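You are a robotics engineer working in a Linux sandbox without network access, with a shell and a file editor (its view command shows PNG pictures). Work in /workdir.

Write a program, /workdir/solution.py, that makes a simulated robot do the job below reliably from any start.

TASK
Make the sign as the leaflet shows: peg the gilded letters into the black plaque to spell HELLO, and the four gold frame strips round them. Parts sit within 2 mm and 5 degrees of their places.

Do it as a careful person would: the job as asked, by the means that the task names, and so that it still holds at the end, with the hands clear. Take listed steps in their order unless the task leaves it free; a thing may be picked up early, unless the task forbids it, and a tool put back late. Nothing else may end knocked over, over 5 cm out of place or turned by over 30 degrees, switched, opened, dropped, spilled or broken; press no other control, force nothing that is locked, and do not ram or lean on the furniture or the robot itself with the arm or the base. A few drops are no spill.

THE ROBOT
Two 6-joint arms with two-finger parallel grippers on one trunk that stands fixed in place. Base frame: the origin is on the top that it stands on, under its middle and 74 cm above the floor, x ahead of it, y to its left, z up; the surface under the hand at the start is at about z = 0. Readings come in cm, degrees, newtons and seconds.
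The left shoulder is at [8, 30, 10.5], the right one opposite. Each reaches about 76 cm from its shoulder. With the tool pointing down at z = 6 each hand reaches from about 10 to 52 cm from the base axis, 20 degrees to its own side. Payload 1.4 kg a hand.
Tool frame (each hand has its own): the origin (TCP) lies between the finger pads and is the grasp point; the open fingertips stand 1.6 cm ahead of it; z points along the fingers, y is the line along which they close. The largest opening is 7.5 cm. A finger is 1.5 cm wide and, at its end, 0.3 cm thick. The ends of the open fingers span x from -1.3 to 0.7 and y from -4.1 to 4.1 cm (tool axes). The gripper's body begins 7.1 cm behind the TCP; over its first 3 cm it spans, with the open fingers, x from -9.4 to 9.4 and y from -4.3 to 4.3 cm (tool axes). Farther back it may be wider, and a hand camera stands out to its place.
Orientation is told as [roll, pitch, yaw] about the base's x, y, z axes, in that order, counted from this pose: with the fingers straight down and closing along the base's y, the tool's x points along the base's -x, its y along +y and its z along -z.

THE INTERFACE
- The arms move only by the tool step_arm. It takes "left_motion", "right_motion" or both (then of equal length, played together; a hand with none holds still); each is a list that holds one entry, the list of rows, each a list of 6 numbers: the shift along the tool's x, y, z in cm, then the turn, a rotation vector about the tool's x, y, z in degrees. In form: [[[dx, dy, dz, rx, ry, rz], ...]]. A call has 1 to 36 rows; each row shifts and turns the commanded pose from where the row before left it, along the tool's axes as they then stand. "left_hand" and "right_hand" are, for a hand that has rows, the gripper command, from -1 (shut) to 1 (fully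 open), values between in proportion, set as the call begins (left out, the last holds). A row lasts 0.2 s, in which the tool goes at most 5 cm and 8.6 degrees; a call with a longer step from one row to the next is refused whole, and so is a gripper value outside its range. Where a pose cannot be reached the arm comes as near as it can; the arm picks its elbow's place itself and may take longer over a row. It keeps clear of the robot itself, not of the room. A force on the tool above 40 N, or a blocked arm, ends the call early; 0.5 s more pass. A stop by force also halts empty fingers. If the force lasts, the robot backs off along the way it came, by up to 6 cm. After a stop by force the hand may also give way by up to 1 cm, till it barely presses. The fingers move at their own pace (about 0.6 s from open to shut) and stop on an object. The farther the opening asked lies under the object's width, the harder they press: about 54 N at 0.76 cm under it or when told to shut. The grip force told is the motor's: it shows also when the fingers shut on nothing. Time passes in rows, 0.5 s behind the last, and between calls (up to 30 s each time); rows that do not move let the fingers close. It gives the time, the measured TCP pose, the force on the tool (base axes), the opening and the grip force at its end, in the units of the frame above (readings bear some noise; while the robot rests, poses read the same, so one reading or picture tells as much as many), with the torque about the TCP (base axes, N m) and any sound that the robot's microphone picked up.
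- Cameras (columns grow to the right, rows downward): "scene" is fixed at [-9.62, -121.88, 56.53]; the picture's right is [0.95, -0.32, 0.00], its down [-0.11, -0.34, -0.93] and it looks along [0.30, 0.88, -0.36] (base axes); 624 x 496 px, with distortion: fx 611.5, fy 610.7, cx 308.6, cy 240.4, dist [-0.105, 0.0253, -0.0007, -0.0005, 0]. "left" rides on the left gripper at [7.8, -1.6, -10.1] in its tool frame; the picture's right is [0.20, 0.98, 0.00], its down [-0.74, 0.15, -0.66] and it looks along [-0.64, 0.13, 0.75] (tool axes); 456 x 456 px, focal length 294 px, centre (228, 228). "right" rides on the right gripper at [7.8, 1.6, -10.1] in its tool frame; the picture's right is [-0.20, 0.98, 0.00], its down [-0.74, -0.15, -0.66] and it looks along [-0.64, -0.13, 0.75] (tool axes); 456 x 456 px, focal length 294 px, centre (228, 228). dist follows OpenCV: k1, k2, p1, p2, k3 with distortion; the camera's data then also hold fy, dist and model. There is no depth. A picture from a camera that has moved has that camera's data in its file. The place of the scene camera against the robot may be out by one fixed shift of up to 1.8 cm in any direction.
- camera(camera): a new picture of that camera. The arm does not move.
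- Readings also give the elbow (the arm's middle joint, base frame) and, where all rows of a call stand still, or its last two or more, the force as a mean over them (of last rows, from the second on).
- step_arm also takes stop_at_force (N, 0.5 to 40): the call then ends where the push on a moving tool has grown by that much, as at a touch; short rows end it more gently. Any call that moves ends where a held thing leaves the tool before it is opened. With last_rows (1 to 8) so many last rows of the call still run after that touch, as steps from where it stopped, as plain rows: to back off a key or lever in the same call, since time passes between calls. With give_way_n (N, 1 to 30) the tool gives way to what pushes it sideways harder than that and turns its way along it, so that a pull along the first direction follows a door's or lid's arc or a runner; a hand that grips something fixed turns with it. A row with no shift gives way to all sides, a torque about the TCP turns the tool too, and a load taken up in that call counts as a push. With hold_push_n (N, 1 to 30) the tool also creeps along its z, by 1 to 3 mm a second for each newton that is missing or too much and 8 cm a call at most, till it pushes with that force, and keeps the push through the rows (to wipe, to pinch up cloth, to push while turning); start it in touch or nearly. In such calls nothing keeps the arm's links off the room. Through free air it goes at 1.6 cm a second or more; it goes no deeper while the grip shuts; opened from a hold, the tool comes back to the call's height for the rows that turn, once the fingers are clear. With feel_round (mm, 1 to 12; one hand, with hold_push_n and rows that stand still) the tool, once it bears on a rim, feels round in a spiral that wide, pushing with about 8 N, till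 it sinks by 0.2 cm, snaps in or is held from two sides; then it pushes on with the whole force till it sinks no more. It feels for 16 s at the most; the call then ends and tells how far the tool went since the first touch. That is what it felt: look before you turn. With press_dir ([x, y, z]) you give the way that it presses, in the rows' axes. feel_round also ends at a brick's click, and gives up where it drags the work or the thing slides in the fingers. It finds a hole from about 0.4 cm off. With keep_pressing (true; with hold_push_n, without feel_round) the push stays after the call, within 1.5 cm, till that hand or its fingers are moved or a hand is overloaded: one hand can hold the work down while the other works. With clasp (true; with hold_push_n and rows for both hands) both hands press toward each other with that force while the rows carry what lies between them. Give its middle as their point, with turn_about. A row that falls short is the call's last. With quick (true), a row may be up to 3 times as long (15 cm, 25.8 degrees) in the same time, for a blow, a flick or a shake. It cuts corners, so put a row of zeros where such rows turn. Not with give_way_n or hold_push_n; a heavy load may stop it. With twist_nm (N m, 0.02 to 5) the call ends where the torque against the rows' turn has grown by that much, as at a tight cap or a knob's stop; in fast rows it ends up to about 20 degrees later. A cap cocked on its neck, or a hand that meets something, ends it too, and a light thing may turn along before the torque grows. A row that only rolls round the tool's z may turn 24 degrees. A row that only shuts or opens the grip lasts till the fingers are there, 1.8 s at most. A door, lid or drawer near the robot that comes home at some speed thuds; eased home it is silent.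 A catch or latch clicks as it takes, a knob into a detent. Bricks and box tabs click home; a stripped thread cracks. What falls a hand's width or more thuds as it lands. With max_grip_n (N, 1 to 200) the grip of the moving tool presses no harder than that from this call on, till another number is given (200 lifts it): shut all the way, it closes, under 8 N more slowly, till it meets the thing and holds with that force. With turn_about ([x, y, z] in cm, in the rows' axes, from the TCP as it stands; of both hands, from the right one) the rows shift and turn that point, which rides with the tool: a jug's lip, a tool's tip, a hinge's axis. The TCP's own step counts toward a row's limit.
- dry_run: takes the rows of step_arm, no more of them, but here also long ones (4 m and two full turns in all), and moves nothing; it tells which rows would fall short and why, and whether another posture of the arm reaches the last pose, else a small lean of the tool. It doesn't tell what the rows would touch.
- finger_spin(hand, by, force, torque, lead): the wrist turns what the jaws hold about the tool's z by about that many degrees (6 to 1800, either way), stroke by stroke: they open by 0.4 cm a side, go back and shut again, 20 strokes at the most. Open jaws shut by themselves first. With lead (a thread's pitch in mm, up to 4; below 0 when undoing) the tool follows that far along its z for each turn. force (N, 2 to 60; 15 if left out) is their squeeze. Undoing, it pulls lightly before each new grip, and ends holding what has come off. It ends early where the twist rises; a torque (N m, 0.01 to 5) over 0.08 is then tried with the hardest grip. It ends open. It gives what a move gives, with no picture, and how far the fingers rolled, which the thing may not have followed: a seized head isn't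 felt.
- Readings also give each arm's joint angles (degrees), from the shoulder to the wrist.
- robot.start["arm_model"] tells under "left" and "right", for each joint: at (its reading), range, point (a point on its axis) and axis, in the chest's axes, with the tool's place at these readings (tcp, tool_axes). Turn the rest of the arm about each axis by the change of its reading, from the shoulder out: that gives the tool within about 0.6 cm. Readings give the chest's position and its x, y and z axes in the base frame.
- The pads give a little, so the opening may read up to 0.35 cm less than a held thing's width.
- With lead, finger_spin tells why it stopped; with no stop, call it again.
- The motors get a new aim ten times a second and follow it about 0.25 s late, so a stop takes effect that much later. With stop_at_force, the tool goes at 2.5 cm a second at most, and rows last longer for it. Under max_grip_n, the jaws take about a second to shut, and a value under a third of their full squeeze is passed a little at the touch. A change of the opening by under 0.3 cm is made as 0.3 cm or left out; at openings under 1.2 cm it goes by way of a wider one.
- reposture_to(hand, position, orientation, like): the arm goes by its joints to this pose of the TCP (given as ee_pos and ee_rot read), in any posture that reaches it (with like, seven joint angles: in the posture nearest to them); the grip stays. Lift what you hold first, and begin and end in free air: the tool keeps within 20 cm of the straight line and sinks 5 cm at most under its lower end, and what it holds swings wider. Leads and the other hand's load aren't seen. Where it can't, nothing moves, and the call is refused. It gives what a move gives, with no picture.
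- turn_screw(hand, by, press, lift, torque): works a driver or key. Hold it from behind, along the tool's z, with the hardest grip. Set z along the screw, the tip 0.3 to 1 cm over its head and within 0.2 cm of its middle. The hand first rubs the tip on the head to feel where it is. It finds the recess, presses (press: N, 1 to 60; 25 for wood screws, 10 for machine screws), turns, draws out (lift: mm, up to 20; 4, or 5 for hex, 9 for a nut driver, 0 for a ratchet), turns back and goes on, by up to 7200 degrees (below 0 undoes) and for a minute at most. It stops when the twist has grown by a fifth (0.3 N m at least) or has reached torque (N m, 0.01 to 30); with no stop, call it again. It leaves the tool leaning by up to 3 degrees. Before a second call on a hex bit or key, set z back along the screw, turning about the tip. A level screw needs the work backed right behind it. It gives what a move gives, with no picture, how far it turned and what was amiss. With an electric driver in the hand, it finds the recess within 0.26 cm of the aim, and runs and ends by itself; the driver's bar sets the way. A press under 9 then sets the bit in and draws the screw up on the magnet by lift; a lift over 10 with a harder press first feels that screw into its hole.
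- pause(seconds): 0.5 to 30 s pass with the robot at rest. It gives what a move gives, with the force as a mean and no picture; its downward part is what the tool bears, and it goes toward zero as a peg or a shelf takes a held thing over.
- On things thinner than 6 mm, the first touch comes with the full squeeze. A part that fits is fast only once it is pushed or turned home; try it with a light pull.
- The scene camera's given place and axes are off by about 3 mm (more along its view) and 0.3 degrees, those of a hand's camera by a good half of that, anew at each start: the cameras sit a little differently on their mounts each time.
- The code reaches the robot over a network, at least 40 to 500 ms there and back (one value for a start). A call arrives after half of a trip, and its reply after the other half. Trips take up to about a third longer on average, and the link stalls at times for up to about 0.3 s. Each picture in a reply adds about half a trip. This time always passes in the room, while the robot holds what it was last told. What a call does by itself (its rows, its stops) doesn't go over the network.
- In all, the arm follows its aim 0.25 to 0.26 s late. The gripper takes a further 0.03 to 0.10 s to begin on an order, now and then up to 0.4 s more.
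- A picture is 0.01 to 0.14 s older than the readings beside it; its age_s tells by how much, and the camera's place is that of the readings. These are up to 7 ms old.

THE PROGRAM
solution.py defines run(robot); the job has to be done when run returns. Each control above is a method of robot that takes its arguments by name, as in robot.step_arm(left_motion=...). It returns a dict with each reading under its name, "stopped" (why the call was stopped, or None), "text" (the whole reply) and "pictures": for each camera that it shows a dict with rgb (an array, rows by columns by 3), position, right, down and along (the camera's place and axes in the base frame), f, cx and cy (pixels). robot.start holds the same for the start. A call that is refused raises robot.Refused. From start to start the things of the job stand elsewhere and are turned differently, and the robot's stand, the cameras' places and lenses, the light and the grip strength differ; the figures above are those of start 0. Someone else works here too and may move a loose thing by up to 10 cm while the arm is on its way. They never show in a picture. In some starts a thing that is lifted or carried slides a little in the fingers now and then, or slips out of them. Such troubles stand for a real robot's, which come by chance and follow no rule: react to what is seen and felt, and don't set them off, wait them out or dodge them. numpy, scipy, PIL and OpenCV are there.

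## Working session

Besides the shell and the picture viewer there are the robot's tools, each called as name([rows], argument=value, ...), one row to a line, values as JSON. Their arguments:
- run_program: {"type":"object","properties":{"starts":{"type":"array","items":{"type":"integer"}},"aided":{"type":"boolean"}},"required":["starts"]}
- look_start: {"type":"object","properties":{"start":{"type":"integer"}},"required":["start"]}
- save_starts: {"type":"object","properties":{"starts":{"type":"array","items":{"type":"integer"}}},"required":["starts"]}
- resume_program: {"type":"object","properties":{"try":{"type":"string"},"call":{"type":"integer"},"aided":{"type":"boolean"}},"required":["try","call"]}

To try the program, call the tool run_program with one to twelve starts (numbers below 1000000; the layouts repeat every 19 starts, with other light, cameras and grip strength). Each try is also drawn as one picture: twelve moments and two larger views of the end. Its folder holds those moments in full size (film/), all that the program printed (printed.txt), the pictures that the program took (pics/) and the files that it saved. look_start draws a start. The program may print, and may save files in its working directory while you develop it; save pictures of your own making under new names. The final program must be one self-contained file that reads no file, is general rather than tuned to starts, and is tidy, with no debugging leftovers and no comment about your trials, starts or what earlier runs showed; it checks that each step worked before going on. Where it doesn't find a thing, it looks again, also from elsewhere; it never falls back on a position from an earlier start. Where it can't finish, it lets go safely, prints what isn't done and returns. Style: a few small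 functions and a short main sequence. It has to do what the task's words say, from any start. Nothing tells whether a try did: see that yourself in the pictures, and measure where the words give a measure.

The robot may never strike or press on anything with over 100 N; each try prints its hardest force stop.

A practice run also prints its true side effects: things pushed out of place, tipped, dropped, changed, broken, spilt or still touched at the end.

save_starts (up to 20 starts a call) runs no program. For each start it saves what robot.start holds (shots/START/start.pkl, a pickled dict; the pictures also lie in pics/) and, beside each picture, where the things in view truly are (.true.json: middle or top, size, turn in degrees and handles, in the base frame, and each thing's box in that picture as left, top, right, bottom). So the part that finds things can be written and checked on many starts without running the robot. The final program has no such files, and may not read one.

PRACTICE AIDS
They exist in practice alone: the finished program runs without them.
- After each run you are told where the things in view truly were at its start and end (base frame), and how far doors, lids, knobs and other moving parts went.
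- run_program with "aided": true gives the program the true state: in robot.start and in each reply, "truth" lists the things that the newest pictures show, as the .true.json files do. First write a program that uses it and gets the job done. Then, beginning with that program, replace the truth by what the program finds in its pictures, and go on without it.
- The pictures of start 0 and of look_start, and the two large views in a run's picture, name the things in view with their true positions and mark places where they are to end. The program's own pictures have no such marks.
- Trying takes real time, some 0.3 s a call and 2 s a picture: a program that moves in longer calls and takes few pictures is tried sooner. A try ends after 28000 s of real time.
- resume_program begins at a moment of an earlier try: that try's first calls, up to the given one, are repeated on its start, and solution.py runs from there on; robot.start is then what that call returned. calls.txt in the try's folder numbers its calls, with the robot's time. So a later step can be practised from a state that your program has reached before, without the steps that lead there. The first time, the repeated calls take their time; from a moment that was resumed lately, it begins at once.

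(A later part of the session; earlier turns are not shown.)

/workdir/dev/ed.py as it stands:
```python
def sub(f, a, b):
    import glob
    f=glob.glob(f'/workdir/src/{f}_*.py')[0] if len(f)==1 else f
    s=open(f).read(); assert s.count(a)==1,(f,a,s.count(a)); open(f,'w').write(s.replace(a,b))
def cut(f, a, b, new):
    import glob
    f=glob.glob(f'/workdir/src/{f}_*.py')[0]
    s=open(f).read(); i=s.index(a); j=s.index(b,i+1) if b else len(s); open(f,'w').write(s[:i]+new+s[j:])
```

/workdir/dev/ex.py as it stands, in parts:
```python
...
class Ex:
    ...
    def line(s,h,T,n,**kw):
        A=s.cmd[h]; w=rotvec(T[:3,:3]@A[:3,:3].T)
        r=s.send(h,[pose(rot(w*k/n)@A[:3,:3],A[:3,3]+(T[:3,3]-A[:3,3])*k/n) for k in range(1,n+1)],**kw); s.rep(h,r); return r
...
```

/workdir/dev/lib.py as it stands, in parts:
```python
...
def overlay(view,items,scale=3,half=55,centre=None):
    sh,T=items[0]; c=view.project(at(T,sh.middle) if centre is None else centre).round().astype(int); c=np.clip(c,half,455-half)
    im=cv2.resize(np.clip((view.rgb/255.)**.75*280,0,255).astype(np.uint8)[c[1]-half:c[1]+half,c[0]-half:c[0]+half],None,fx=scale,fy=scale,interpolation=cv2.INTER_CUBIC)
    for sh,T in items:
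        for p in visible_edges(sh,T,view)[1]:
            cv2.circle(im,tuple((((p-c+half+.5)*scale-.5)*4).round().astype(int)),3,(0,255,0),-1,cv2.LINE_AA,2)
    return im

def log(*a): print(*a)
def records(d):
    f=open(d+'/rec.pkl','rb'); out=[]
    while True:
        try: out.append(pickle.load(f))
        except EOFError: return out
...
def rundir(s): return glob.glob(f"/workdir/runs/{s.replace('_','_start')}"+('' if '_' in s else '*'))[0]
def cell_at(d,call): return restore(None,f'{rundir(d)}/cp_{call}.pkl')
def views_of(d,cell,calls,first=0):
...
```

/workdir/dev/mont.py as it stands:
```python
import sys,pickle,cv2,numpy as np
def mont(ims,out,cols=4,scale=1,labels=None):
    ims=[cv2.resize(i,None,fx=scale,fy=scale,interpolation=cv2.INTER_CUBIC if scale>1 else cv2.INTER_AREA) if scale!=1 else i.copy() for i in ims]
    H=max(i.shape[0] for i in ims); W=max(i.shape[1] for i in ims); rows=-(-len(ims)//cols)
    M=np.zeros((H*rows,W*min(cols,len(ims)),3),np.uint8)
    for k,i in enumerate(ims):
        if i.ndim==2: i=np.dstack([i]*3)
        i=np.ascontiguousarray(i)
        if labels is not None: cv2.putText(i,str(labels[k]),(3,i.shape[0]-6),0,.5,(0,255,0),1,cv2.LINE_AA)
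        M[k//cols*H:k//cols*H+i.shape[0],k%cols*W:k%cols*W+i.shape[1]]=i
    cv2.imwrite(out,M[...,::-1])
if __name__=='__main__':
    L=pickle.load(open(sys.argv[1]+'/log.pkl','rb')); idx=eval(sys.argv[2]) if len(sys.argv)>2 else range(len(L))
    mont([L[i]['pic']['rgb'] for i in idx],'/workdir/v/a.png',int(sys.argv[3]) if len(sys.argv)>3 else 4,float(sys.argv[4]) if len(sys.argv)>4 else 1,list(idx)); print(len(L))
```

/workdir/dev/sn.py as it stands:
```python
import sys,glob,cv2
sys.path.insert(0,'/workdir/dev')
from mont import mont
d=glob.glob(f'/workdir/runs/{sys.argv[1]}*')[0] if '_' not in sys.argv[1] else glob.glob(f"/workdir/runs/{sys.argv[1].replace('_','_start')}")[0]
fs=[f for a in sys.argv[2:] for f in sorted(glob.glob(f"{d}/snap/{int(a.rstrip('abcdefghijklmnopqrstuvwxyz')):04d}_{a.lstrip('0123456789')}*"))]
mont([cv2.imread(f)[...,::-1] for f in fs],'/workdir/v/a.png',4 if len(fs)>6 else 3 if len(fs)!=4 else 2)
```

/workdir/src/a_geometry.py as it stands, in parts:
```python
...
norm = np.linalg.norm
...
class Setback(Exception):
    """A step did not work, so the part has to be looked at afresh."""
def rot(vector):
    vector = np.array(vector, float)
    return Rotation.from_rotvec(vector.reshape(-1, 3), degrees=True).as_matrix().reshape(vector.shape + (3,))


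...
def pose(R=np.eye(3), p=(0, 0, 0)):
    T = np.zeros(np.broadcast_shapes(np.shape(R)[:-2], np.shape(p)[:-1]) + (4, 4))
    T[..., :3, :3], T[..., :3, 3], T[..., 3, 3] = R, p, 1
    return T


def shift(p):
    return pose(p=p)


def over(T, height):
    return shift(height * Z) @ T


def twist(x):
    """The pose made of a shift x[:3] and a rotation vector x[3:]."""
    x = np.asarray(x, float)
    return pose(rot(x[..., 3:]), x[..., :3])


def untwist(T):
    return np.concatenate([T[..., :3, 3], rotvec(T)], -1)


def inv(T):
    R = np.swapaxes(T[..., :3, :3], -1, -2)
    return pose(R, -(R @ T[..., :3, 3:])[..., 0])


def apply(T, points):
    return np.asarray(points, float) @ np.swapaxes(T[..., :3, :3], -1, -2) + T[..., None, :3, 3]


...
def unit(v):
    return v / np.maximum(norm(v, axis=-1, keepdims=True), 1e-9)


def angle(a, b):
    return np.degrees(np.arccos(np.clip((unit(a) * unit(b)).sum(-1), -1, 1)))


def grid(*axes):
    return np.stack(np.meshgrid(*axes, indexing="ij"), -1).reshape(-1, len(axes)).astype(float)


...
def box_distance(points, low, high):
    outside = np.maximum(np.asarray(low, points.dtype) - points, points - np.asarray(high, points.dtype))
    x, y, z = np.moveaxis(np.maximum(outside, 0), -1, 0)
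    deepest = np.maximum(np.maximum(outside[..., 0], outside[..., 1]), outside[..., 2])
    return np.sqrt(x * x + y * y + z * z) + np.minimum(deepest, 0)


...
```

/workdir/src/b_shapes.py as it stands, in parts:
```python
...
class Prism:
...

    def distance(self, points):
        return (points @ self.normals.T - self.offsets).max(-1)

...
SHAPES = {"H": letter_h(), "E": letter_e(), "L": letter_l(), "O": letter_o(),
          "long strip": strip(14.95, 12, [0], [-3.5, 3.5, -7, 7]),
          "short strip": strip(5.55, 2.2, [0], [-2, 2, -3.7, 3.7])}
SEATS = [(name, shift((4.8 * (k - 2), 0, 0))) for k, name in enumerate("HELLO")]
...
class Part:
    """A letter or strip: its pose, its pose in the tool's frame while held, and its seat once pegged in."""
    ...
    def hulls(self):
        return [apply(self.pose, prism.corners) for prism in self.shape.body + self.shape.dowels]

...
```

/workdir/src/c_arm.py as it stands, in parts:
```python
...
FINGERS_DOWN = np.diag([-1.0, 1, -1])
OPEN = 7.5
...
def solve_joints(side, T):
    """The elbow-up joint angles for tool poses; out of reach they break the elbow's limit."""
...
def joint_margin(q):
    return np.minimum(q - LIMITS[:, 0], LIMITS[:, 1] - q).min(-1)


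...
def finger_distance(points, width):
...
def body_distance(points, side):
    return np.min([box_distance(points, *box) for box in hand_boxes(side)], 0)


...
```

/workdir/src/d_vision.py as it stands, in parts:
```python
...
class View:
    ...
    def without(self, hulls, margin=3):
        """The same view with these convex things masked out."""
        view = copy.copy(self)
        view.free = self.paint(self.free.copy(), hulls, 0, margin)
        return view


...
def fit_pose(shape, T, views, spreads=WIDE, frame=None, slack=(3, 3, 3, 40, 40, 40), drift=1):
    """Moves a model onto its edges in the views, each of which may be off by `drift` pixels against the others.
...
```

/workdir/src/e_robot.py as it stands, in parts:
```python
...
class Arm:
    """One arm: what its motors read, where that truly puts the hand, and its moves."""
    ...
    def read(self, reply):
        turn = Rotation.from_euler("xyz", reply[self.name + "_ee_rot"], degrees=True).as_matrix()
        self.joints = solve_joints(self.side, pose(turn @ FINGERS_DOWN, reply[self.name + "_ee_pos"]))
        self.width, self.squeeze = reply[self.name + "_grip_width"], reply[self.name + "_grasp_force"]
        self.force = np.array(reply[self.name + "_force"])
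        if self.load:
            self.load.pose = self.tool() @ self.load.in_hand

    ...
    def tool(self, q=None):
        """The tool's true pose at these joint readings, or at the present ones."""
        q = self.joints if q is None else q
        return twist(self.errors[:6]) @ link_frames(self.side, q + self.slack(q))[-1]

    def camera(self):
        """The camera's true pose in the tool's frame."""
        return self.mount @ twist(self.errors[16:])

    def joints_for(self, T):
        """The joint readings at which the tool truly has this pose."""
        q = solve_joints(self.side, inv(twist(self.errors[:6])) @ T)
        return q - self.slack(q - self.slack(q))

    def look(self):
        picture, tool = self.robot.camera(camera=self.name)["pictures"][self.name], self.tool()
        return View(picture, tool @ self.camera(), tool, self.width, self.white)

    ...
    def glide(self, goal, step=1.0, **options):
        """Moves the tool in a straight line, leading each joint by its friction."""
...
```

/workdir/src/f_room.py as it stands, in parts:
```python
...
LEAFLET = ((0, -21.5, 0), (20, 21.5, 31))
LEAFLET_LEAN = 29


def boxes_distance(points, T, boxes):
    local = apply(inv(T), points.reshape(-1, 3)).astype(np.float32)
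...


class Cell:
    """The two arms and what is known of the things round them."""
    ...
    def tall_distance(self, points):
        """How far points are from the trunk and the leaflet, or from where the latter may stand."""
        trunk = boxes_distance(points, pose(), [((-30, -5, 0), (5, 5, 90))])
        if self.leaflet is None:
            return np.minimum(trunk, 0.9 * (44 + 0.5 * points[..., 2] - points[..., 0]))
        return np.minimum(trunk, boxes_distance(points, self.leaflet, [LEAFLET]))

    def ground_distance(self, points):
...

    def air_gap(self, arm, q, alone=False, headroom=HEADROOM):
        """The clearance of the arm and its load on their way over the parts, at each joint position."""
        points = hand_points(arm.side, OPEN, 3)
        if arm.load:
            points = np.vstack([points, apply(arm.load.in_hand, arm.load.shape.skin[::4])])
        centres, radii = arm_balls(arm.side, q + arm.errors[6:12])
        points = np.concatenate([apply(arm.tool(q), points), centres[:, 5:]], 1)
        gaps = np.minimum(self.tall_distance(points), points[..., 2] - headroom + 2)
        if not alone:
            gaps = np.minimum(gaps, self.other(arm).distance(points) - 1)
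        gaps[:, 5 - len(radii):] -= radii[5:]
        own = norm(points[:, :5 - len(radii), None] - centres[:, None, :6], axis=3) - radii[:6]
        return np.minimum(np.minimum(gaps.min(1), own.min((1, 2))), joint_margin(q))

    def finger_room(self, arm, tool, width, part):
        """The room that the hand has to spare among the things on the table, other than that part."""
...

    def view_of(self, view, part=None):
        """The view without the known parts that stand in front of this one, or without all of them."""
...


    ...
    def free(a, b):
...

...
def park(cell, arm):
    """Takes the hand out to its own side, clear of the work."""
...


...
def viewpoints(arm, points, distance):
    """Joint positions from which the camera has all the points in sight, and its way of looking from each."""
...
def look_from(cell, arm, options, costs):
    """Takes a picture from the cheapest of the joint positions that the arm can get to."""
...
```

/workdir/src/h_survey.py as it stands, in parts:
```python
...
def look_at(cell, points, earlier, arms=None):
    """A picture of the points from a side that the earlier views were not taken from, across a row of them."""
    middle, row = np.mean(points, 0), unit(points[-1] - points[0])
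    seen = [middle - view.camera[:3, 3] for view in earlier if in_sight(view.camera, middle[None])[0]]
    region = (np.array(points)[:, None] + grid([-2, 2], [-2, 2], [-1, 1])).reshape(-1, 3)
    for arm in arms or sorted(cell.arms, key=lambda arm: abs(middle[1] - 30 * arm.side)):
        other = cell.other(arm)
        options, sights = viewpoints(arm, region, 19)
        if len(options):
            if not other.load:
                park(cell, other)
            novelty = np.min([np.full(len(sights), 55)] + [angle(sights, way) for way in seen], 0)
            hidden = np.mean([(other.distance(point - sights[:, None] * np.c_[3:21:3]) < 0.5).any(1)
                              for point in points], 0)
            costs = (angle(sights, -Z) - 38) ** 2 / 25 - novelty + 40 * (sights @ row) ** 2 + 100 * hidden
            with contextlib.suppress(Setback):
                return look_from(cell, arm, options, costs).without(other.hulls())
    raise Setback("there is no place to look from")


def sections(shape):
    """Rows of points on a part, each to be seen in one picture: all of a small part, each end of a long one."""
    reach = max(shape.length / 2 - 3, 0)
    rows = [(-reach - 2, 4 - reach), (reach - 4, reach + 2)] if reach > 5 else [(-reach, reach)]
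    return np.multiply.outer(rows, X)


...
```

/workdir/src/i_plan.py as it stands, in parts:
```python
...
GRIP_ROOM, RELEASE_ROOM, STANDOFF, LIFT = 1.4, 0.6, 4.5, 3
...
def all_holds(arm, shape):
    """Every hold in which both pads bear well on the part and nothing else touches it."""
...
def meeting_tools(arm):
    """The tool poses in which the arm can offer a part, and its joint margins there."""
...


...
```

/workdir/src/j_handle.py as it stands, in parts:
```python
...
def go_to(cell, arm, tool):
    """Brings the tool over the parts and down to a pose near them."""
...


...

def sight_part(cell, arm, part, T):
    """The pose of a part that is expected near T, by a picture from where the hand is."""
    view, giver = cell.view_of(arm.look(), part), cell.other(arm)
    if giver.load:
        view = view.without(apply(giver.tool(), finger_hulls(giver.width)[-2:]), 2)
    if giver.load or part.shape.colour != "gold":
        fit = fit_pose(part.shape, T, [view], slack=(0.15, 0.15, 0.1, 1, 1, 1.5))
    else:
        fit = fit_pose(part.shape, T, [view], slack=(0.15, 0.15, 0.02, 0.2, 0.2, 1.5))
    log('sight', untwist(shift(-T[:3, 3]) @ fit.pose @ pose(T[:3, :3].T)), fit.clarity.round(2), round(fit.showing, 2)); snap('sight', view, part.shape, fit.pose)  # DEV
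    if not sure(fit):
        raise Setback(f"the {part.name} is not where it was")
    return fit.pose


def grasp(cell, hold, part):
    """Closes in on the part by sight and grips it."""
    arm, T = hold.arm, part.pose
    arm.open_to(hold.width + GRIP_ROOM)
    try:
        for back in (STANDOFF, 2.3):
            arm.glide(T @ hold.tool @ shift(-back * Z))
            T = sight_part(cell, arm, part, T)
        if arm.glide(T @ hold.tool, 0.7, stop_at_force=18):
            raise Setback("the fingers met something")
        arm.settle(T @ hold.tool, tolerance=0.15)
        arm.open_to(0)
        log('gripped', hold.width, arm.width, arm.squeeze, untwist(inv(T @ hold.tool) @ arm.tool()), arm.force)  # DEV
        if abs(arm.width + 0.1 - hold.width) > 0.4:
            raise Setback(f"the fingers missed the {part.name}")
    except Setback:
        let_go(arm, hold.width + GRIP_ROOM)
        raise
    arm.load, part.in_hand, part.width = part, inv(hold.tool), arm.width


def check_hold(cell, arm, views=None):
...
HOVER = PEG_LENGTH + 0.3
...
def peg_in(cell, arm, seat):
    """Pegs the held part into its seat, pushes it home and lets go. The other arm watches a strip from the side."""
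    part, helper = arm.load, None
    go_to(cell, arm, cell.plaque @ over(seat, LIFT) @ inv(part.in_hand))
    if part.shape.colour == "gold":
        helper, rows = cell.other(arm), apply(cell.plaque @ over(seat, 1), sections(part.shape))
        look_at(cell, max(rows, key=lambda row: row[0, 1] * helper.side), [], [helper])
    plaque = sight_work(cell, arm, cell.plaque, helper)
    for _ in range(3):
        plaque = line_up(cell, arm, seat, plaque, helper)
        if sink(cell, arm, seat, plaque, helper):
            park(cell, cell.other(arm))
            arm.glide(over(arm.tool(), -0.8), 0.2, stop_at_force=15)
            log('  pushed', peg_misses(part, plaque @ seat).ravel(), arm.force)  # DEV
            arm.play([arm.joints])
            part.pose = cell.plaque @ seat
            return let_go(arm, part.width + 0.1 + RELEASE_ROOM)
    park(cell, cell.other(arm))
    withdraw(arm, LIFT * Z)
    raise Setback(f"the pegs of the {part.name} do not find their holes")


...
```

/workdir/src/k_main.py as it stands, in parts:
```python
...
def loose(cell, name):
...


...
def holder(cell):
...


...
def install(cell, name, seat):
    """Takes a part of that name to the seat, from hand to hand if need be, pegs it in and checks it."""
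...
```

View /workdir/v/a.png

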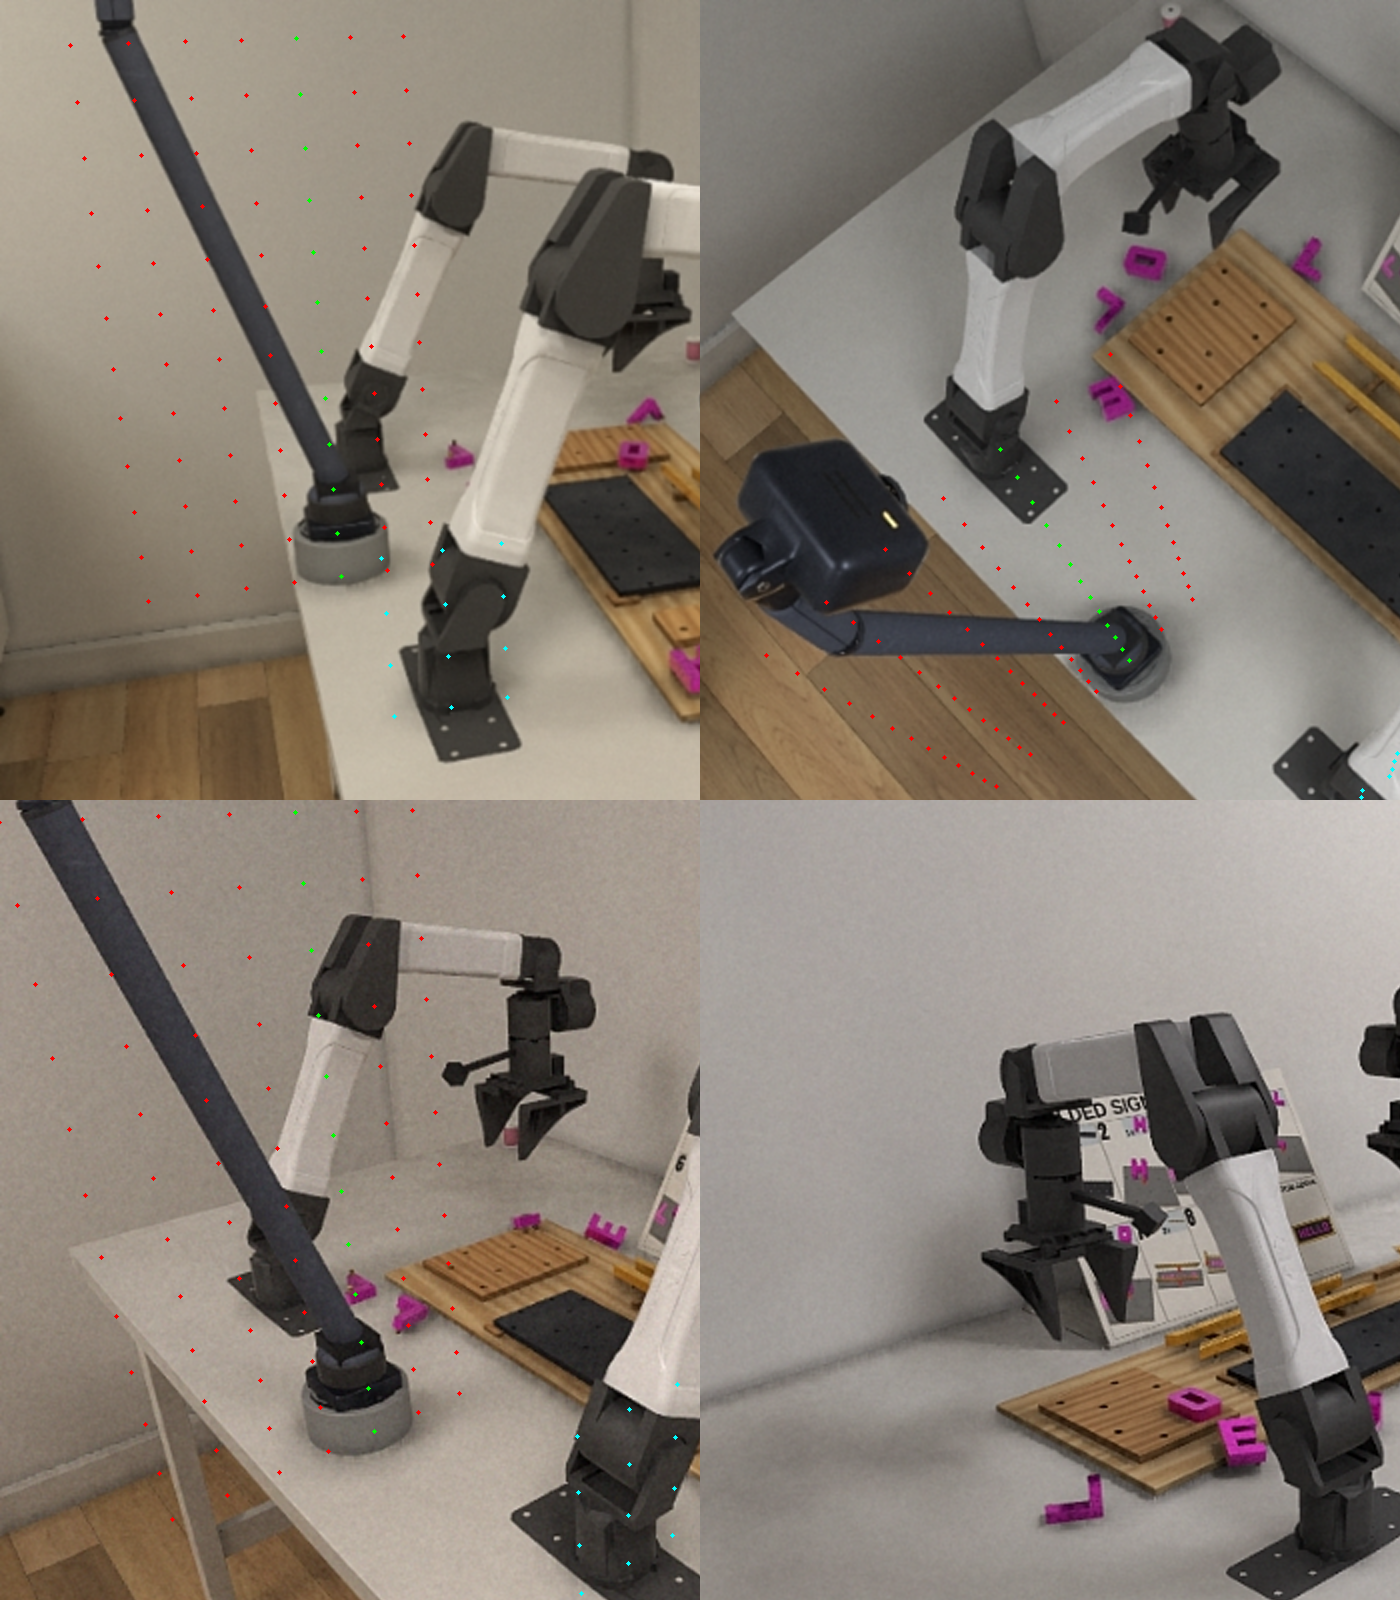

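```bash
cd /workdir && cp -r src src_ctx3 && cat > dev/p1.py <<'EOF'
exec(open('/workdir/dev/ed.py').read())
# trunk
sub('f','LEAFLET_LEAN = 29\n','LEAFLET_LEAN = 29\nTRUNK = [((-5, -5, 0), (5, 5, 10)), ((-30, -2.5, 0), (2.5, 2.5, 24)), ((-30, -2.5, 0), (-2, 2.5, 90))]\n')
sub('f','boxes_distance(points, pose(), [((-30, -5, 0), (5, 5, 90))])','boxes_distance(points, pose(), TRUNK)')
sub('f','''        if not alone:
            gaps = np.minimum(gaps, self.other(arm).distance(points) - 1)
''','''        shoulder = box_distance(points - (6, -30 * arm.side, 0), (-4, -4, 0), (4, 4, 25))
        gaps = np.minimum(gaps, shoulder if alone else self.other(arm).distance(points) - 1)
''')
sub('f','''        """The clearance of the arm and its load on their way over the parts, at each joint position."""''',
'''        """The clearance of the arm and its load on their way over the parts, at each joint position.

        `alone` supposes that the other arm gets out of the way.
        """''')
# grasp keeps the pose in step
sub('j','''    arm.load, part.in_hand, part.width = part, inv(hold.tool), arm.width
''','''    arm.load, part.in_hand, part.width = part, inv(hold.tool), arm.width
    part.pose = arm.tool() @ part.in_hand
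''')
# occlusion by a hand
sub('e','''    def distance(self, points):
        """How far points are from this arm and what it holds."""''','''    def masked(self, view, part):
        """Another camera's view, without the places at which this hand hides the part."""
        points = apply(part.pose, np.vstack([part.shape.skin, part.shape.patches]))
        lines = points[:, None] + unit(view.camera[:3, 3] - points)[:, None] * np.c_[0:14:0.35]
        local = apply(inv(self.tool()), lines)
        hidden = (np.minimum(finger_distance(local, self.width), body_distance(local, self.side)) < 0.1).any(1)
        return view.without(points[hidden, None] + grid(*[[-0.25, 0.25]] * 3), 2)

    def distance(self, points):
        """How far points are from this arm and what it holds."""''')
cut('j','def sight_part','    log(\'sight\'','''def sight_part(cell, arm, part, T):
    """The pose of a part that is expected near T, by a picture from where the hand is."""
    view, giver = cell.view_of(arm.look(), part), cell.other(arm)
    view = giver.masked(view, part) if giver.load else view
    slack = (0.2, 0.2, 0.2, 0.3, 0.3, 0.3) if giver.load else (0.15, 0.15, 0.02, 0.2, 0.2, 1.5)
    if part.shape.colour != "gold":
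        slack = (0.15, 0.15, 0.1, 1, 1, 1.5)
    fit = fit_pose(part.shape, T, [view], slack=slack)
''')
# look_at ladder
cut('h','    for arm in arms or sorted','def sections','''    arms = arms or sorted(cell.arms, key=lambda arm: abs(middle[1] - 30 * arm.side))
    for arm in arms:
        other = cell.other(arm)
        options, sights = map(np.vstack, zip(*(viewpoints(arm, region, distance) for distance in (19, 24, 30))))
        if len(options):
            if not other.load:
                park(cell, other)
            novelty = np.min([np.full(len(sights), 55)] + [angle(sights, way) for way in seen], 0)
            hidden = np.mean([(other.distance(point - sights[:, None] * np.c_[3:21:3]) < 0.5).any(1)
                              for point in points], 0)
            distance = norm((arm.tool(options) @ arm.camera())[:, :3, 3] - middle, axis=1)
            costs = (angle(sights, -Z) - 38) ** 2 / 25 - novelty + 40 * (sights @ row) ** 2 + 100 * hidden + 2 * distance
            with contextlib.suppress(Setback):
                return look_from(cell, arm, options, costs).without(other.hulls())
    raise Setback("there is no place to look from")


''')
sub('j','''    go_to(cell, arm, cell.plaque @ over(seat, LIFT) @ inv(part.in_hand))
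    if part.shape.colour == "gold":
        helper, rows = cell.other(arm), apply(cell.plaque @ over(seat, 1), sections(part.shape))
        look_at(cell, max(rows, key=lambda row: row[0, 1] * helper.side), [], [helper])
''','''    go_to(cell, arm, cell.plaque @ over(seat, 2 * HOVER) @ inv(part.in_hand))
    if part.shape.colour == "gold":
        rows = apply(cell.plaque @ over(seat, 1), sections(part.shape))
        with contextlib.suppress(Setback):
            look_at(cell, min(rows, key=lambda row: row[0, 1] * arm.side), [], [cell.other(arm)])
            helper = cell.other(arm)
''')
EOF
python dev/p1.py && cat > dev/t43.py <<'EOF'
exec(open('/workdir/dev/lib.py').read())
out=[]
cell=cell_at('016_12',493); giver=holder(cell); part=giver.load
R=records(rundir('016_12')); R=[r for r in R if 'refused' not in r[2]]
for call in (499,509,511):
    for k in range(494,call):
        n,kw,r=R[k]
        if n!='camera': cell.arms['right_motion' in kw].read(r)
    v=views_of('016_12',cell,[call])[call]
    t=time.time(); m=giver.masked(cell.view_of(v,part),part); print(time.time()-t)
    for sl in ((0.2, 0.2, 0.2, 0.3, 0.3, 0.3),(0.15, 0.15, 0.1, 1, 1, 1.5)):
        fit=fit_pose(part.shape,part.pose,[m],slack=sl); print(call,untwist(inv(part.pose)@fit.pose),fit.clarity,fit.showing)
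    m.rgb=(m.rgb*(0.5+0.5*m.free[...,None])).astype(np.uint8)
    out.append(overlay(m,[(part.shape,fit.pose)],2,130))
mont(out,'v/a.png',3)
EOF
python dev/t43.py
```

```text
0.005343914031982422
499 [-0.02  0.39 -0.07  0.03 -0.02  0.11] 0.5388251705426176 0.5543181
499 [ 0.04  0.43 -0.15  1.1  -0.21  0.54] 0.5845936962123308 0.57506996
0.004548788070678711
509 [ 0.04  0.4  -0.18  0.15 -0.01  0.33] 0.5751897937989775 0.7473093
509 [ 0.08  0.46 -0.15  2.78  0.6   0.99] 0.7004786292251304 0.78904885
0.004851818084716797
511 [-0.01  0.36 -0.01 -0.1  -0.05  0.41] 0.55888942926877 0.7329292
511 [ 0.03  0.35 -0.04 -0.65 -0.24  0.7 ] 0.5968820763315699 0.72945803
```

View /workdir/v/a.png

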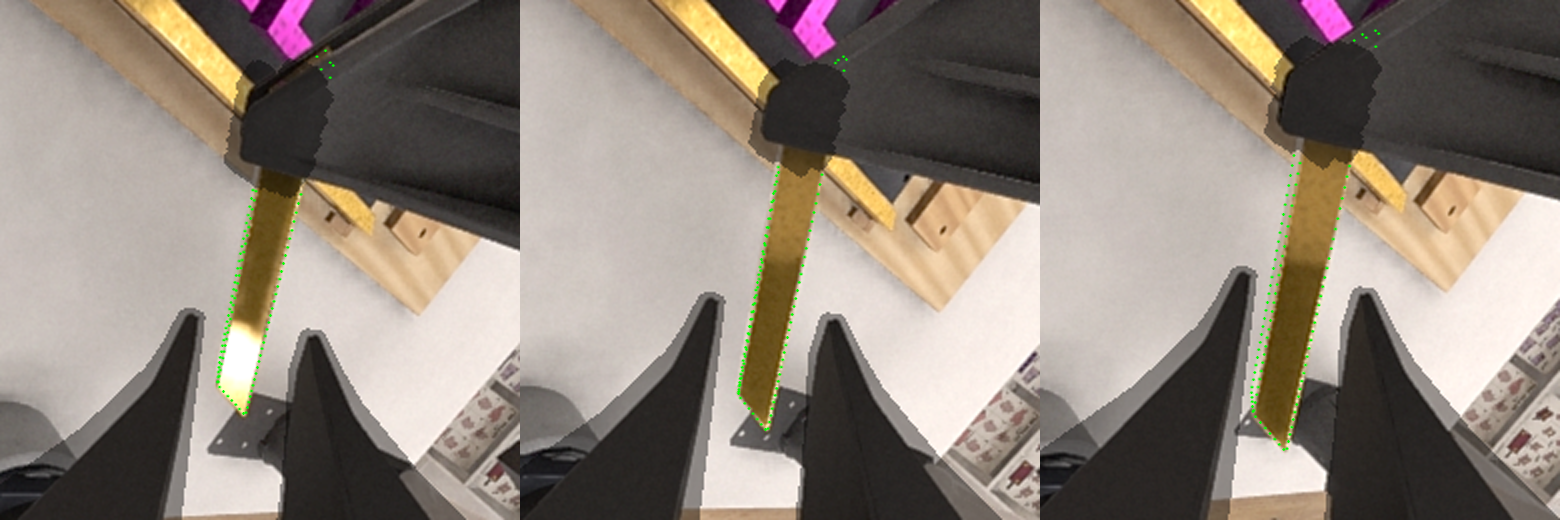

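```bash
cd /workdir && cat > dev/plansim.py <<'EOF'
# planning-only test: ideal arms, no vision. usage: plansim.py seed layouts...
exec(open('/workdir/dev/lib.py').read())
import json,traceback
from scipy.spatial import ConvexHull
log=lambda *a: None
EVENTS=[]
def _play(self,path,**o):
    path=np.array(path); self.command=self.joints=path[-1]
    if self.name+'_hand' in o: self.width=(o[self.name+'_hand']+1)*OPEN/2
    if self.load: self.load.pose=self.tool()@self.load.in_hand
    if joint_margin(path).min()<-1: EVENTS.append('limit%.0f'%joint_margin(path).min())
Arm.play=_play
class _V:
    def __init__(s,arm): s.camera=arm.tool()@arm.camera()
    def without(s,*a): return s
Arm.look=lambda self:_V(self)
def grasp(cell,hold,part):
    arm=hold.arm; arm.glide(part.pose@hold.tool); arm.width=part.width=hold.width-0.1
    arm.load=part; part.in_hand=inv(hold.tool@twist(NOISE.normal(0,1,6)*(.1,.03,.08,.2,1,.3))); part.pose=arm.tool()@part.in_hand
    EVENTS.append(arm.name[0])
def check_hold(*a): pass
def sight_work(cell,arm,plaque,helper):
    if arm.load.shape.colour=='gold' and not helper and 'nohelp' not in EVENTS: EVENTS.append('nohelp')
    return plaque
def sink(cell,arm,seat,plaque,helper):
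    arm.glide(plaque@seat@inv(arm.load.in_hand)); return True
def anchored(cell,view,*a): return view
def measure_seated(cell,arm,part,seat):
    for row in apply(cell.plaque@seat,sections(part.shape)): look_at(cell,row,[],[arm,cell.other(arm)])
    return np.zeros((2,3))
def is_home(cell,arm,part,seat): measure_seated(cell,arm,part,seat); return True
def rests(shape):
    com=np.average(shape.patches,0,norm(shape.areas,axis=1)); h=ConvexHull(shape.corners); out=[]
    for eq in np.unique(h.equations.round(3),axis=0):
        n=unit(eq[:3]); d=shape.corners@n; on=shape.corners[d>d.max()-0.03]
        R=Rotation.align_vectors([-Z],[n])[0].as_matrix()
        poly=cv2.convexHull(np.float32((on@R.T)[:,:2]))
        if cv2.pointPolygonTest(poly,tuple(map(float,(R@com)[:2])),True)>0.05 and all(angle(n,m)>6 for m,_ in out): out.append((n,R))
    return out
def layout(s):
    seen={}
    for f in glob.glob(f'/workdir/shots/{s}/pics/*.true.json'):
        for t in json.load(open(f))['things']: seen[(t['name'],tuple(t['centre']))]=t
    return list(seen.values())
def make(s,rng):
    class R: start=pickle.load(open(f'/workdir/shots/{s}/start.pkl','rb'))
    cell=Cell(R); T=layout(s); P=[t for t in T if 'plaque' in t['name']][0]
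    cell.board=cell.plaque=pose(rot(-90*Z),(*P['centre'][:2],2.4))
    L=[t for t in T if 'leaflet' in t['name']][0]
    cell.leaflet=pose(rot(0*Z),(L['centre'][0]-7.4,L['centre'][1],0))@pose(rot(LEAFLET_LEAN*Y))
    names=list(rng.permutation(list('HELLO')))
    for t in T:
        name={'gilded letter':'l','long frame strip':'long strip','short frame strip':'short strip'}.get(t['name'])
        if not name: continue
        name=names.pop() if name=='l' else name; shape=SHAPES[name]
        if 'strip' in name:
            R=rot(t['yaw']*Z)@rot(t['tilt']*rng.choice([-1,1])*X)
        else:
            opts=rests(shape); tilts=np.array([angle(n,-Z) for n,_ in opts])
            want=t['tilt'] if rng.uniform()<.6 else rng.choice(tilts)
            R=rot(rng.uniform(0,360)*Z)@opts[np.argmin(np.abs(tilts-want)+rng.uniform(0,8,len(opts)))][1]
        Tp=pose(R,np.r_[t['centre'][:2],8]-R@shape.middle)
        for _ in range(12): Tp=over(Tp,-cell.ground_distance(apply(Tp,shape.skin)).min())
        cell.parts.append(Part(name,Tp))
    for n in names: cell.parts.append(Part(n,shift((15,8+6*len(cell.parts)%12,.8))))
    return cell
if __name__=='__main__':
  seed=int(sys.argv[1])
  for s in map(int,sys.argv[2:]):
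    NOISE=rng=np.random.default_rng(seed*100+s); cell=make(s,rng); line=[]; t0=time.time()
    all_holds.cache_clear(); meeting_tools.cache_clear()
    for arm in cell.arms: park(cell,arm)
    for name,seat in SEATS:
        if not loose(cell,name): continue
        EVENTS.clear(); before=[(p,p.pose) for p in loose(cell,name)]
        try: install(cell,name,seat); line.append(name[0]+':'+''.join(EVENTS))
        except Setback as e:
            line.append(f'\n   !!{name}:{"".join(EVENTS)} {e} {[(T[:3,3].round(),angle(T[:3,2],Z).round()) for p,T in before]}\n  ')
            p=holder(cell).load if holder(cell) else loose(cell,name)[0]; p.seat=seat; p.pose=cell.plaque@seat
            for a in cell.arms:
                a.load=None; a.joints=a.command=a.joints_for(pose(rot(60 * a.side * Z) @ rot(-25 * Y) @ FINGERS_DOWN, (17, 49 * a.side, 22)))
    print(s,' '.join(line),round(time.time()-t0),flush=True)
EOF
export OMP_NUM_THREADS=1 OPENBLAS_NUM_THREADS=1; (timeout 560 python dev/plansim.py 0 0 1 2 3 4 5 6 7 8 9 > v/p0.txt 2>&1 &) ; timeout 560 python dev/plansim.py 0 10 11 12 13 14 15 16 17 18 > v/p1.txt 2>&1; sleep 15; cat v/p0.txt v/p1.txt
```

```text
0 H:lr E:r L:r L:lr O:l l:r l:r s:rlr s:rl 22
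1 H:l E:lrl L:l L:r O:l l:l l:l s:l s:rlr 38
2 H:lr E:r L:r L:l O:lr l:r l:r s:r s:rl 18
3 H:r E:l L:l L:lr O:l l:r l:r s:rl s:rl 18
4 H:l E:l L:r L:lr O:lr l:l l:l s:rlr s:r 28
5 H:l E:l L:l L:lrl O:r l:l l:l s:rl s:r 34
Traceback (most recent call last):
  File "/workdir/dev/plansim.py", line 70, in <module>
    NOISE=rng=np.random.default_rng(seed*100+s); cell=make(s,rng); line=[]; t0=time.time()
                                                      ~~~~^^^^^^^
  File "/workdir/dev/plansim.py", line 49, in make
    L=[t for t in T if 'leaflet' in t['name']][0]
      ~~~~~~~~~~~~~~~~~~~~~~~~~~~~~~~~~~~~~~~~^^^
IndexError: list index out of range
10 H:rl E:l L:lr L:lr O:l l:l l:l s:rl 
   !!short strip: no short strip is in sight and in reach [(array([ 45., -30.,   2.]), np.float64(16.0))]
   20
11 H:r E:l L:lr L:lr O:l l:l l:r s:rl s:rl 19
12 H:r E:lr L:lr L:lrl O:l l:l l:l s:rl s:rl 38
13 H:l E:l L:l L:lr O:r l:l 
   !!long strip: no long strip is in sight and in reach [(array([51.,  9.,  1.]), np.float64(180.0))]
   s:l s:r 15
14 H:l E:l L:l L:lr O:lr l:l l:r s:r 
   !!short strip: no short strip is in sight and in reach [(array([ 48., -25.,   2.]), np.float64(29.0))]
   16
15 H:l E:l L:l L:lr O:lr l:l l:l s:rl s:rlr 34
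16 H:r E:r L:r L:l O:l l:rlr l:l s:r s:rlr 33
17 H:rl E:lr L:l L:r O:l l:l l:l s:r s:rlr 33
18 H:l 
   !!E: no E is in sight and in reach [(array([13., 26.,  1.]), np.float64(180.0))]
   L:r L:lrlr O:lr l:r l:r s:r s:r 23
```

```bash
cd /workdir && python - <<'EOF'
s=open('dev/plansim.py').read()
s=s.replace("""    L=[t for t in T if 'leaflet' in t['name']][0]
    cell.leaflet=pose(rot(0*Z),(L['centre'][0]-7.4,L['centre'][1],0))@pose(rot(LEAFLET_LEAN*Y))""","""    L=([t['centre'] for t in T if 'leaflet' in t['name']]+[np.add(P['centre'],(32,0,0))])[0]
    cell.leaflet=pose(rot(0*Z),(L[0]-7.4,L[1],0))@pose(rot(LEAFLET_LEAN*Y))""")
open('dev/plansim.py','w').write(s)
EOF
cat > dev/t44.py <<'EOF'
__name__='x'
exec(open('/workdir/dev/plansim.py').read())
for r in ('016_0','016_13','016_18','016_12'):
    c=cell_at(r,int(sorted(glob.glob(rundir(r)+'/cp_*'),key=lambda f:int(f.split('_')[-1][:-4]))[-1].split('_')[-1][:-4])); s=int(r[4:])
    print(r,untwist(c.leaflet),untwist(c.plaque),[(t['centre'],t['yaw']) for t in layout(s) if 'leaflet' in t['name']],[untwist(p.pose) for p in c.parts if 'long' in p.name and p.seat is None])
for s,xy,k in ((10,(45,-30),8),(13,(51,9),6),(14,(48,-25),8),(18,(13,26),1)):
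    NOISE=rng=np.random.default_rng(s); cell=make(s,rng)
    part=min(cell.parts,key=lambda p:norm(p.pose[:2,3]-xy)); print(s,part.name,untwist(part.pose))
    for arm in cell.arms:
        rows=[]
        for h in all_holds(arm,part.shape):
            tool=part.pose@h.tool; lean=angle(tool[:3,2],-Z)
            if lean>60: continue
            q = solve_joints(arm.side, np.array([tool, tool @ shift(-STANDOFF * Z), over(tool, LIFT)])) - arm.errors[6:12]
            rows.append((joint_margin(q).min(),cell.finger_room(arm,tool,h.width+GRIP_ROOM,part),cell.air_gap(arm,q,alone=True,headroom=-3).min(),lean,h.width,*h.tool[:3,3],*q[0]))
        rows=np.array(sorted(rows,key=lambda r:-min(r[0]/3,r[1]/.1,r[2]))); print(arm.name,len(rows),((rows[:,0]>3)&(rows[:,1]>.1)&(rows[:,2]>1)).sum()); print(rows[:4])
EOF
python dev/t44.py
```

```text
016_0 [52.71 -8.89  0.   -0.89 28.99  3.43] [ 30.18  -4.28   2.4    0.     0.   -88.5 ] [([62.3, -9.8, 13.3], -87.0)] []
016_13 [51.59  7.84  0.   -0.14 29.    0.54] [ 29.     9.62   2.4   -0.    -0.   -90.45] [([62.6, 8.8, 13.3], -88.0)] [array([  50.11,    8.46,    1.17, -123.28,  131.07,   -0.55]), array([ 34.36,   9.55,   7.88,   0.37,   0.01, -90.01])]
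016_18 [46.08 -9.92  0.    0.05 29.   -0.19] [ 23.88 -10.04   2.4   -0.    -0.   -90.2 ] [([57.1, -9.7, 13.3], -89.0)] [array([ 35.74, -10.18,   1.74,   0.35,   0.36,  86.19]), array([ 39.46, -10.18,   1.72,  -1.48,   2.01, -89.7 ])]
016_12 [51.33 -3.58  0.    0.55 29.   -2.11] [ 28.71   0.28   2.4    0.     0.   -89.66] [([62.7, -4.3, 13.3], -92.0)] []
10 short strip [ 45.31 -30.5    1.94 -12.48  12.7  -90.35]
left 207 0
[[ -8.24   0.29  -8.24  47.18   1.2   -0.95   0.     1.65 -49.19  77.46  13.76  58.49  38.08  24.48]
 [ -8.24   0.06  -8.24  47.18   1.2   -0.76   0.     1.46 -49.33  77.65  13.76  58.2   38.    24.32]
 [ -8.24  -0.36  -8.24  47.18   1.2   -0.35   0.     1.05 -49.63  78.05  13.76  57.6   37.85  23.99]
 [ -8.24   0.66  -8.24  33.65   1.2   -0.68   0.     1.87 -51.24  76.33  13.76  74.36  30.22  31.22]]
right 207 0
[[ -8.43  -0.02  -8.43  33.65   1.2   -3.45   0.     1.13 -12.16  49.44  68.18  84.07 -26.38  78.01]
 [ -8.94   1.08  -8.94  33.65   1.2    3.45   0.     1.13  10.65  49.71  67.71  84.49  26.2  -77.51]
 [ -9.21   0.01  -9.21  21.8    1.2   -3.57   0.     1.18  -7.25  47.07  65.83  84.6  -13.2   83.83]
 [ -9.49   1.11  -9.49  21.8    1.2    3.57   0.     1.18   5.74  47.23  65.56  84.82  13.05 -83.35]]
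13 long strip [ 51.     9.1    1.38 130.57 123.9    0.  ]
left 166 0
[[  17.04    0.15    0.56   30.      1.2    -6.33    0.     -0.47  -26.84   54.24   50.16   62.47   27.22   62.97]
 [   7.51    0.2     0.48   15.      1.2    -6.65    0.     -0.6   -22.85   53.16   55.28   66.36   14.09 -110.49]
 [  17.73    0.25    0.4    30.      1.2    -2.83    0.     -0.47  -23.1    50.6    56.7    61.48   28.01   67.1 ]
 [   1.51    0.53    0.37    0.      1.2     0.      0.     -0.65  -20.05   52.45   52.54   75.01    0.   -107.05]]
right 166 0
[[ 11.02   0.05   0.6   30.     1.2   -7.68   0.    -0.47  31.27  58.1   43.33  60.57 -24.41 -51.8 ]
 [ 11.25   0.02   0.54  30.     1.2   -7.54   0.    -0.24  31.39  58.36  43.36  60.21 -24.37 -51.68]
 [ -2.18   0.04  -2.18  30.     1.2   -7.68   0.    -0.47  23.74  48.75  70.42  46.27 -26.52 120.18]
 [ -2.34  -0.1   -2.34  30.     1.2   -7.54   0.    -0.24  23.88  49.05  70.44  45.89 -26.49 120.34]]
14 short strip [ 48.12 -25.29   1.93 -26.63  14.16 -54.76]
left 207 0
[[ -8.24   0.43  -8.24  51.8    1.2   -0.95   0.     1.65 -44.64  78.35  13.76  42.55  28.38 -12.93]
 [ -8.24   0.33  -8.24  51.8    1.2   -0.76   0.     1.46 -44.76  78.56  13.76  42.3   28.3  -13.03]
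 [ -8.24  -0.    -8.24  51.8    1.2   -0.35   0.     1.05 -45.02  79.01  13.76  41.75  28.11 -13.23]
 [ -8.24   0.49  -8.24  40.76   1.2   -0.68   0.     1.87 -44.6   76.78  13.76  61.2   30.69  -4.43]]
right 207 0
[[  -9.52   -0.33   -9.52   40.76    1.2     3.45    0.      1.13   20.     54.02   62.36   84.34   35.93 -105.15]
 [ -10.2    -0.33  -10.2    40.76    1.2     1.75    0.      1.13   22.1    53.46   63.54   85.1    35.16 -102.75]
 [ -11.21   -0.33  -11.21   40.76    1.2    -0.25    0.      1.13   24.61   53.03   64.55   86.14   34.18  -99.93]
 [ -11.51    0.11  -11.51   40.76    1.2     3.16    0.      1.64   20.42   54.34   60.77   85.89   35.77 -104.66]]
18 E [ 13.    25.5    1.4   44.19 174.49  -0.  ]
left 240 0
[[ 10.73   0.28  -1.15  30.     5.    -1.78   0.    -0.47 -30.04   9.69 133.59  66.71   0.81  -1.4 ]
 [ 11.34   0.04  -1.36  30.     5.    -1.64   0.    -0.24 -30.05   9.81 134.14  66.04   0.81  -1.41]
 [ 11.09   0.28  -1.88  30.     5.    -0.68   0.    -0.47 -30.12   7.55 136.17  66.27   0.85  -1.47]
 [ 11.71   0.04  -2.11  30.     5.    -0.54   0.    -0.24 -30.13   7.67 136.72  65.6    0.85  -1.48]]
right 240 0
[[37.3  -0.24 -1.95 45.    3.6   0.    1.   -0.25 86.06 42.83 79.12 15.75 17.04 17.85]
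 [34.99 -0.24 -1.16 45.    3.6   0.   -2.9  -0.25 88.1  35.36 91.75 11.07 18.41 19.44]
 [14.8   0.27 -3.13 30.    3.6   0.    1.27 -0.47 84.08 57.4  45.74 48.78 11.03 19.73]
 [38.07  0.27 -3.15 30.    3.6   0.   -2.62 -0.47 85.81 45.99 66.51 39.74 11.84 21.3 ]]
```

```bash
cd /workdir && python - <<'EOF'
import pickle
d=pickle.load(open('shots/13/start.pkl','rb'))
print([j['range'] for j in d['arm_model']['left']['joints']] if 'joints' in d['arm_model']['left'] else d['arm_model']['left'])
EOF
ls runs/016_start13/snap | grep inspect | head -40 | tr '\n' ' '; grep inspect runs/016_start13/log.txt | head -10; python dev/sn.py 016_13 $(grep "inspect long" runs/016_start13/log.txt | head -2 | sed 's/\[\([0-9]*\).*/\1/')
```

```text
{'at': [-46.36, 4.16, 0.0, 101.25, 75.23, 90.26, -45.8], 'range': [[-148.0, 173.0], [-88.0, 118.0], [0.0, 0.0], [2.0, 175.0], [-88.0, 88.0], [2.0, 178.0], [-118.0, 118.0]], 'point': [[6.0, 30.0, -4.09], [7.38, 31.45, 0.0], [7.38, 31.45, 0.0], [8.71, 32.83, 26.33], [26.1, 51.08, 25.6], [28.77, 53.88, 18.16], [26.01, 51.01, 14.68]], 'axis': [[0.0, 0.0, -1.0], [-0.7237, 0.6901, 0.0], [0.0, 0.0, 0.0], [-0.7237, 0.6901, 0.0], [-0.7237, 0.6901, 0.0], [0.69, 0.7237, -0.0113], [0.011, 0.005, 0.9999]], 'slides': [False, False, False, False, False, False, False], 'tcp': [21.46, 50.9, 1.63], 'tool_axes': [[-0.9999, -0.0099, 0.0111], [-0.0099, 0.9999, -0.0049], [-0.011, -0.005, -0.9999]]}
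0113_inspect0.jpg 0113_inspect1.jpg 0113_inspect2.jpg 0119_inspect0.jpg 0119_inspect1.jpg 0119_inspect2.jpg 0125_inspect0.jpg 0125_inspect1.jpg 0125_inspect2.jpg 0131_inspect0.jpg 0131_inspect1.jpg 0131_inspect2.jpg 0141_inspect0.jpg 0141_inspect1.jpg 0141_inspect2.jpg 0141_inspect3.jpg 0151_inspect0.jpg 0151_inspect1.jpg 0151_inspect2.jpg 0151_inspect3.jpg 0158_inspect0.jpg 0158_inspect1.jpg 0158_inspect2.jpg 0164_inspect0.jpg 0164_inspect1.jpg 0164_inspect2.jpg 0170_inspect0.jpg 0170_inspect1.jpg 0170_inspect2.jpg 0393_inspect0.jpg 0393_inspect1.jpg 0393_inspect2.jpg 0393_inspect3.jpg 0466_inspect0.jpg 0466_inspect1.jpg 0466_inspect2.jpg 0466_inspect3.jpg 0466_inspect4.jpg 0466_inspect5.jpg [113 252] inspect L [ 39.66  51.95   2.   -26.48 -87.04 -26.84] 40 [('H', 19), ('O', 17)] 0.68 0.95
[119 265] inspect E [ 27.    47.78   1.41  -7.6  -35.95 -40.57] 65 [('E', 54), ('H', 45)] 0.71 0.95
[125 281] inspect O [19.47 41.84  0.96  0.46 -0.25 15.22] 66 [('O', 54), ('H', 48)] 0.75 0.95
[131 294] inspect L [ 51.07  39.85   1.    10.9  -14.1    9.2 ] 43 [('O', 13), ('E', 12)] 0.75 0.92
[141 321] inspect long strip [39.59  9.53  2.02 -0.79 -0.88 89.71] 88 [('lo', 83)] 0.75 0.8
[151 351] inspect long strip [  50.11    8.46    1.17 -123.28  131.07   -0.55] 85 [('lo', 80)] 0.71 0.76
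[158 370] inspect short strip [ 43.84 -18.08   2.03  -1.66   0.77 -61.04] 42 [('sh', 34)] 0.67 0.74
[164 383] inspect short strip [ 26.85 -23.82   1.95   0.42  -0.19 128.64] 40 [('sh', 32)] 0.68 0.71
[170 397] inspect H [ 36.8  -24.32   1.91  -0.15   0.65   9.86] 62 [('H', 45), ('O', 41)] 0.68 0.94
[393 866] inspect long strip [ 34.01   9.59   2.33  -0.94   1.07 -90.46] 100 [('lo', 95)] 0.79 0.83
```

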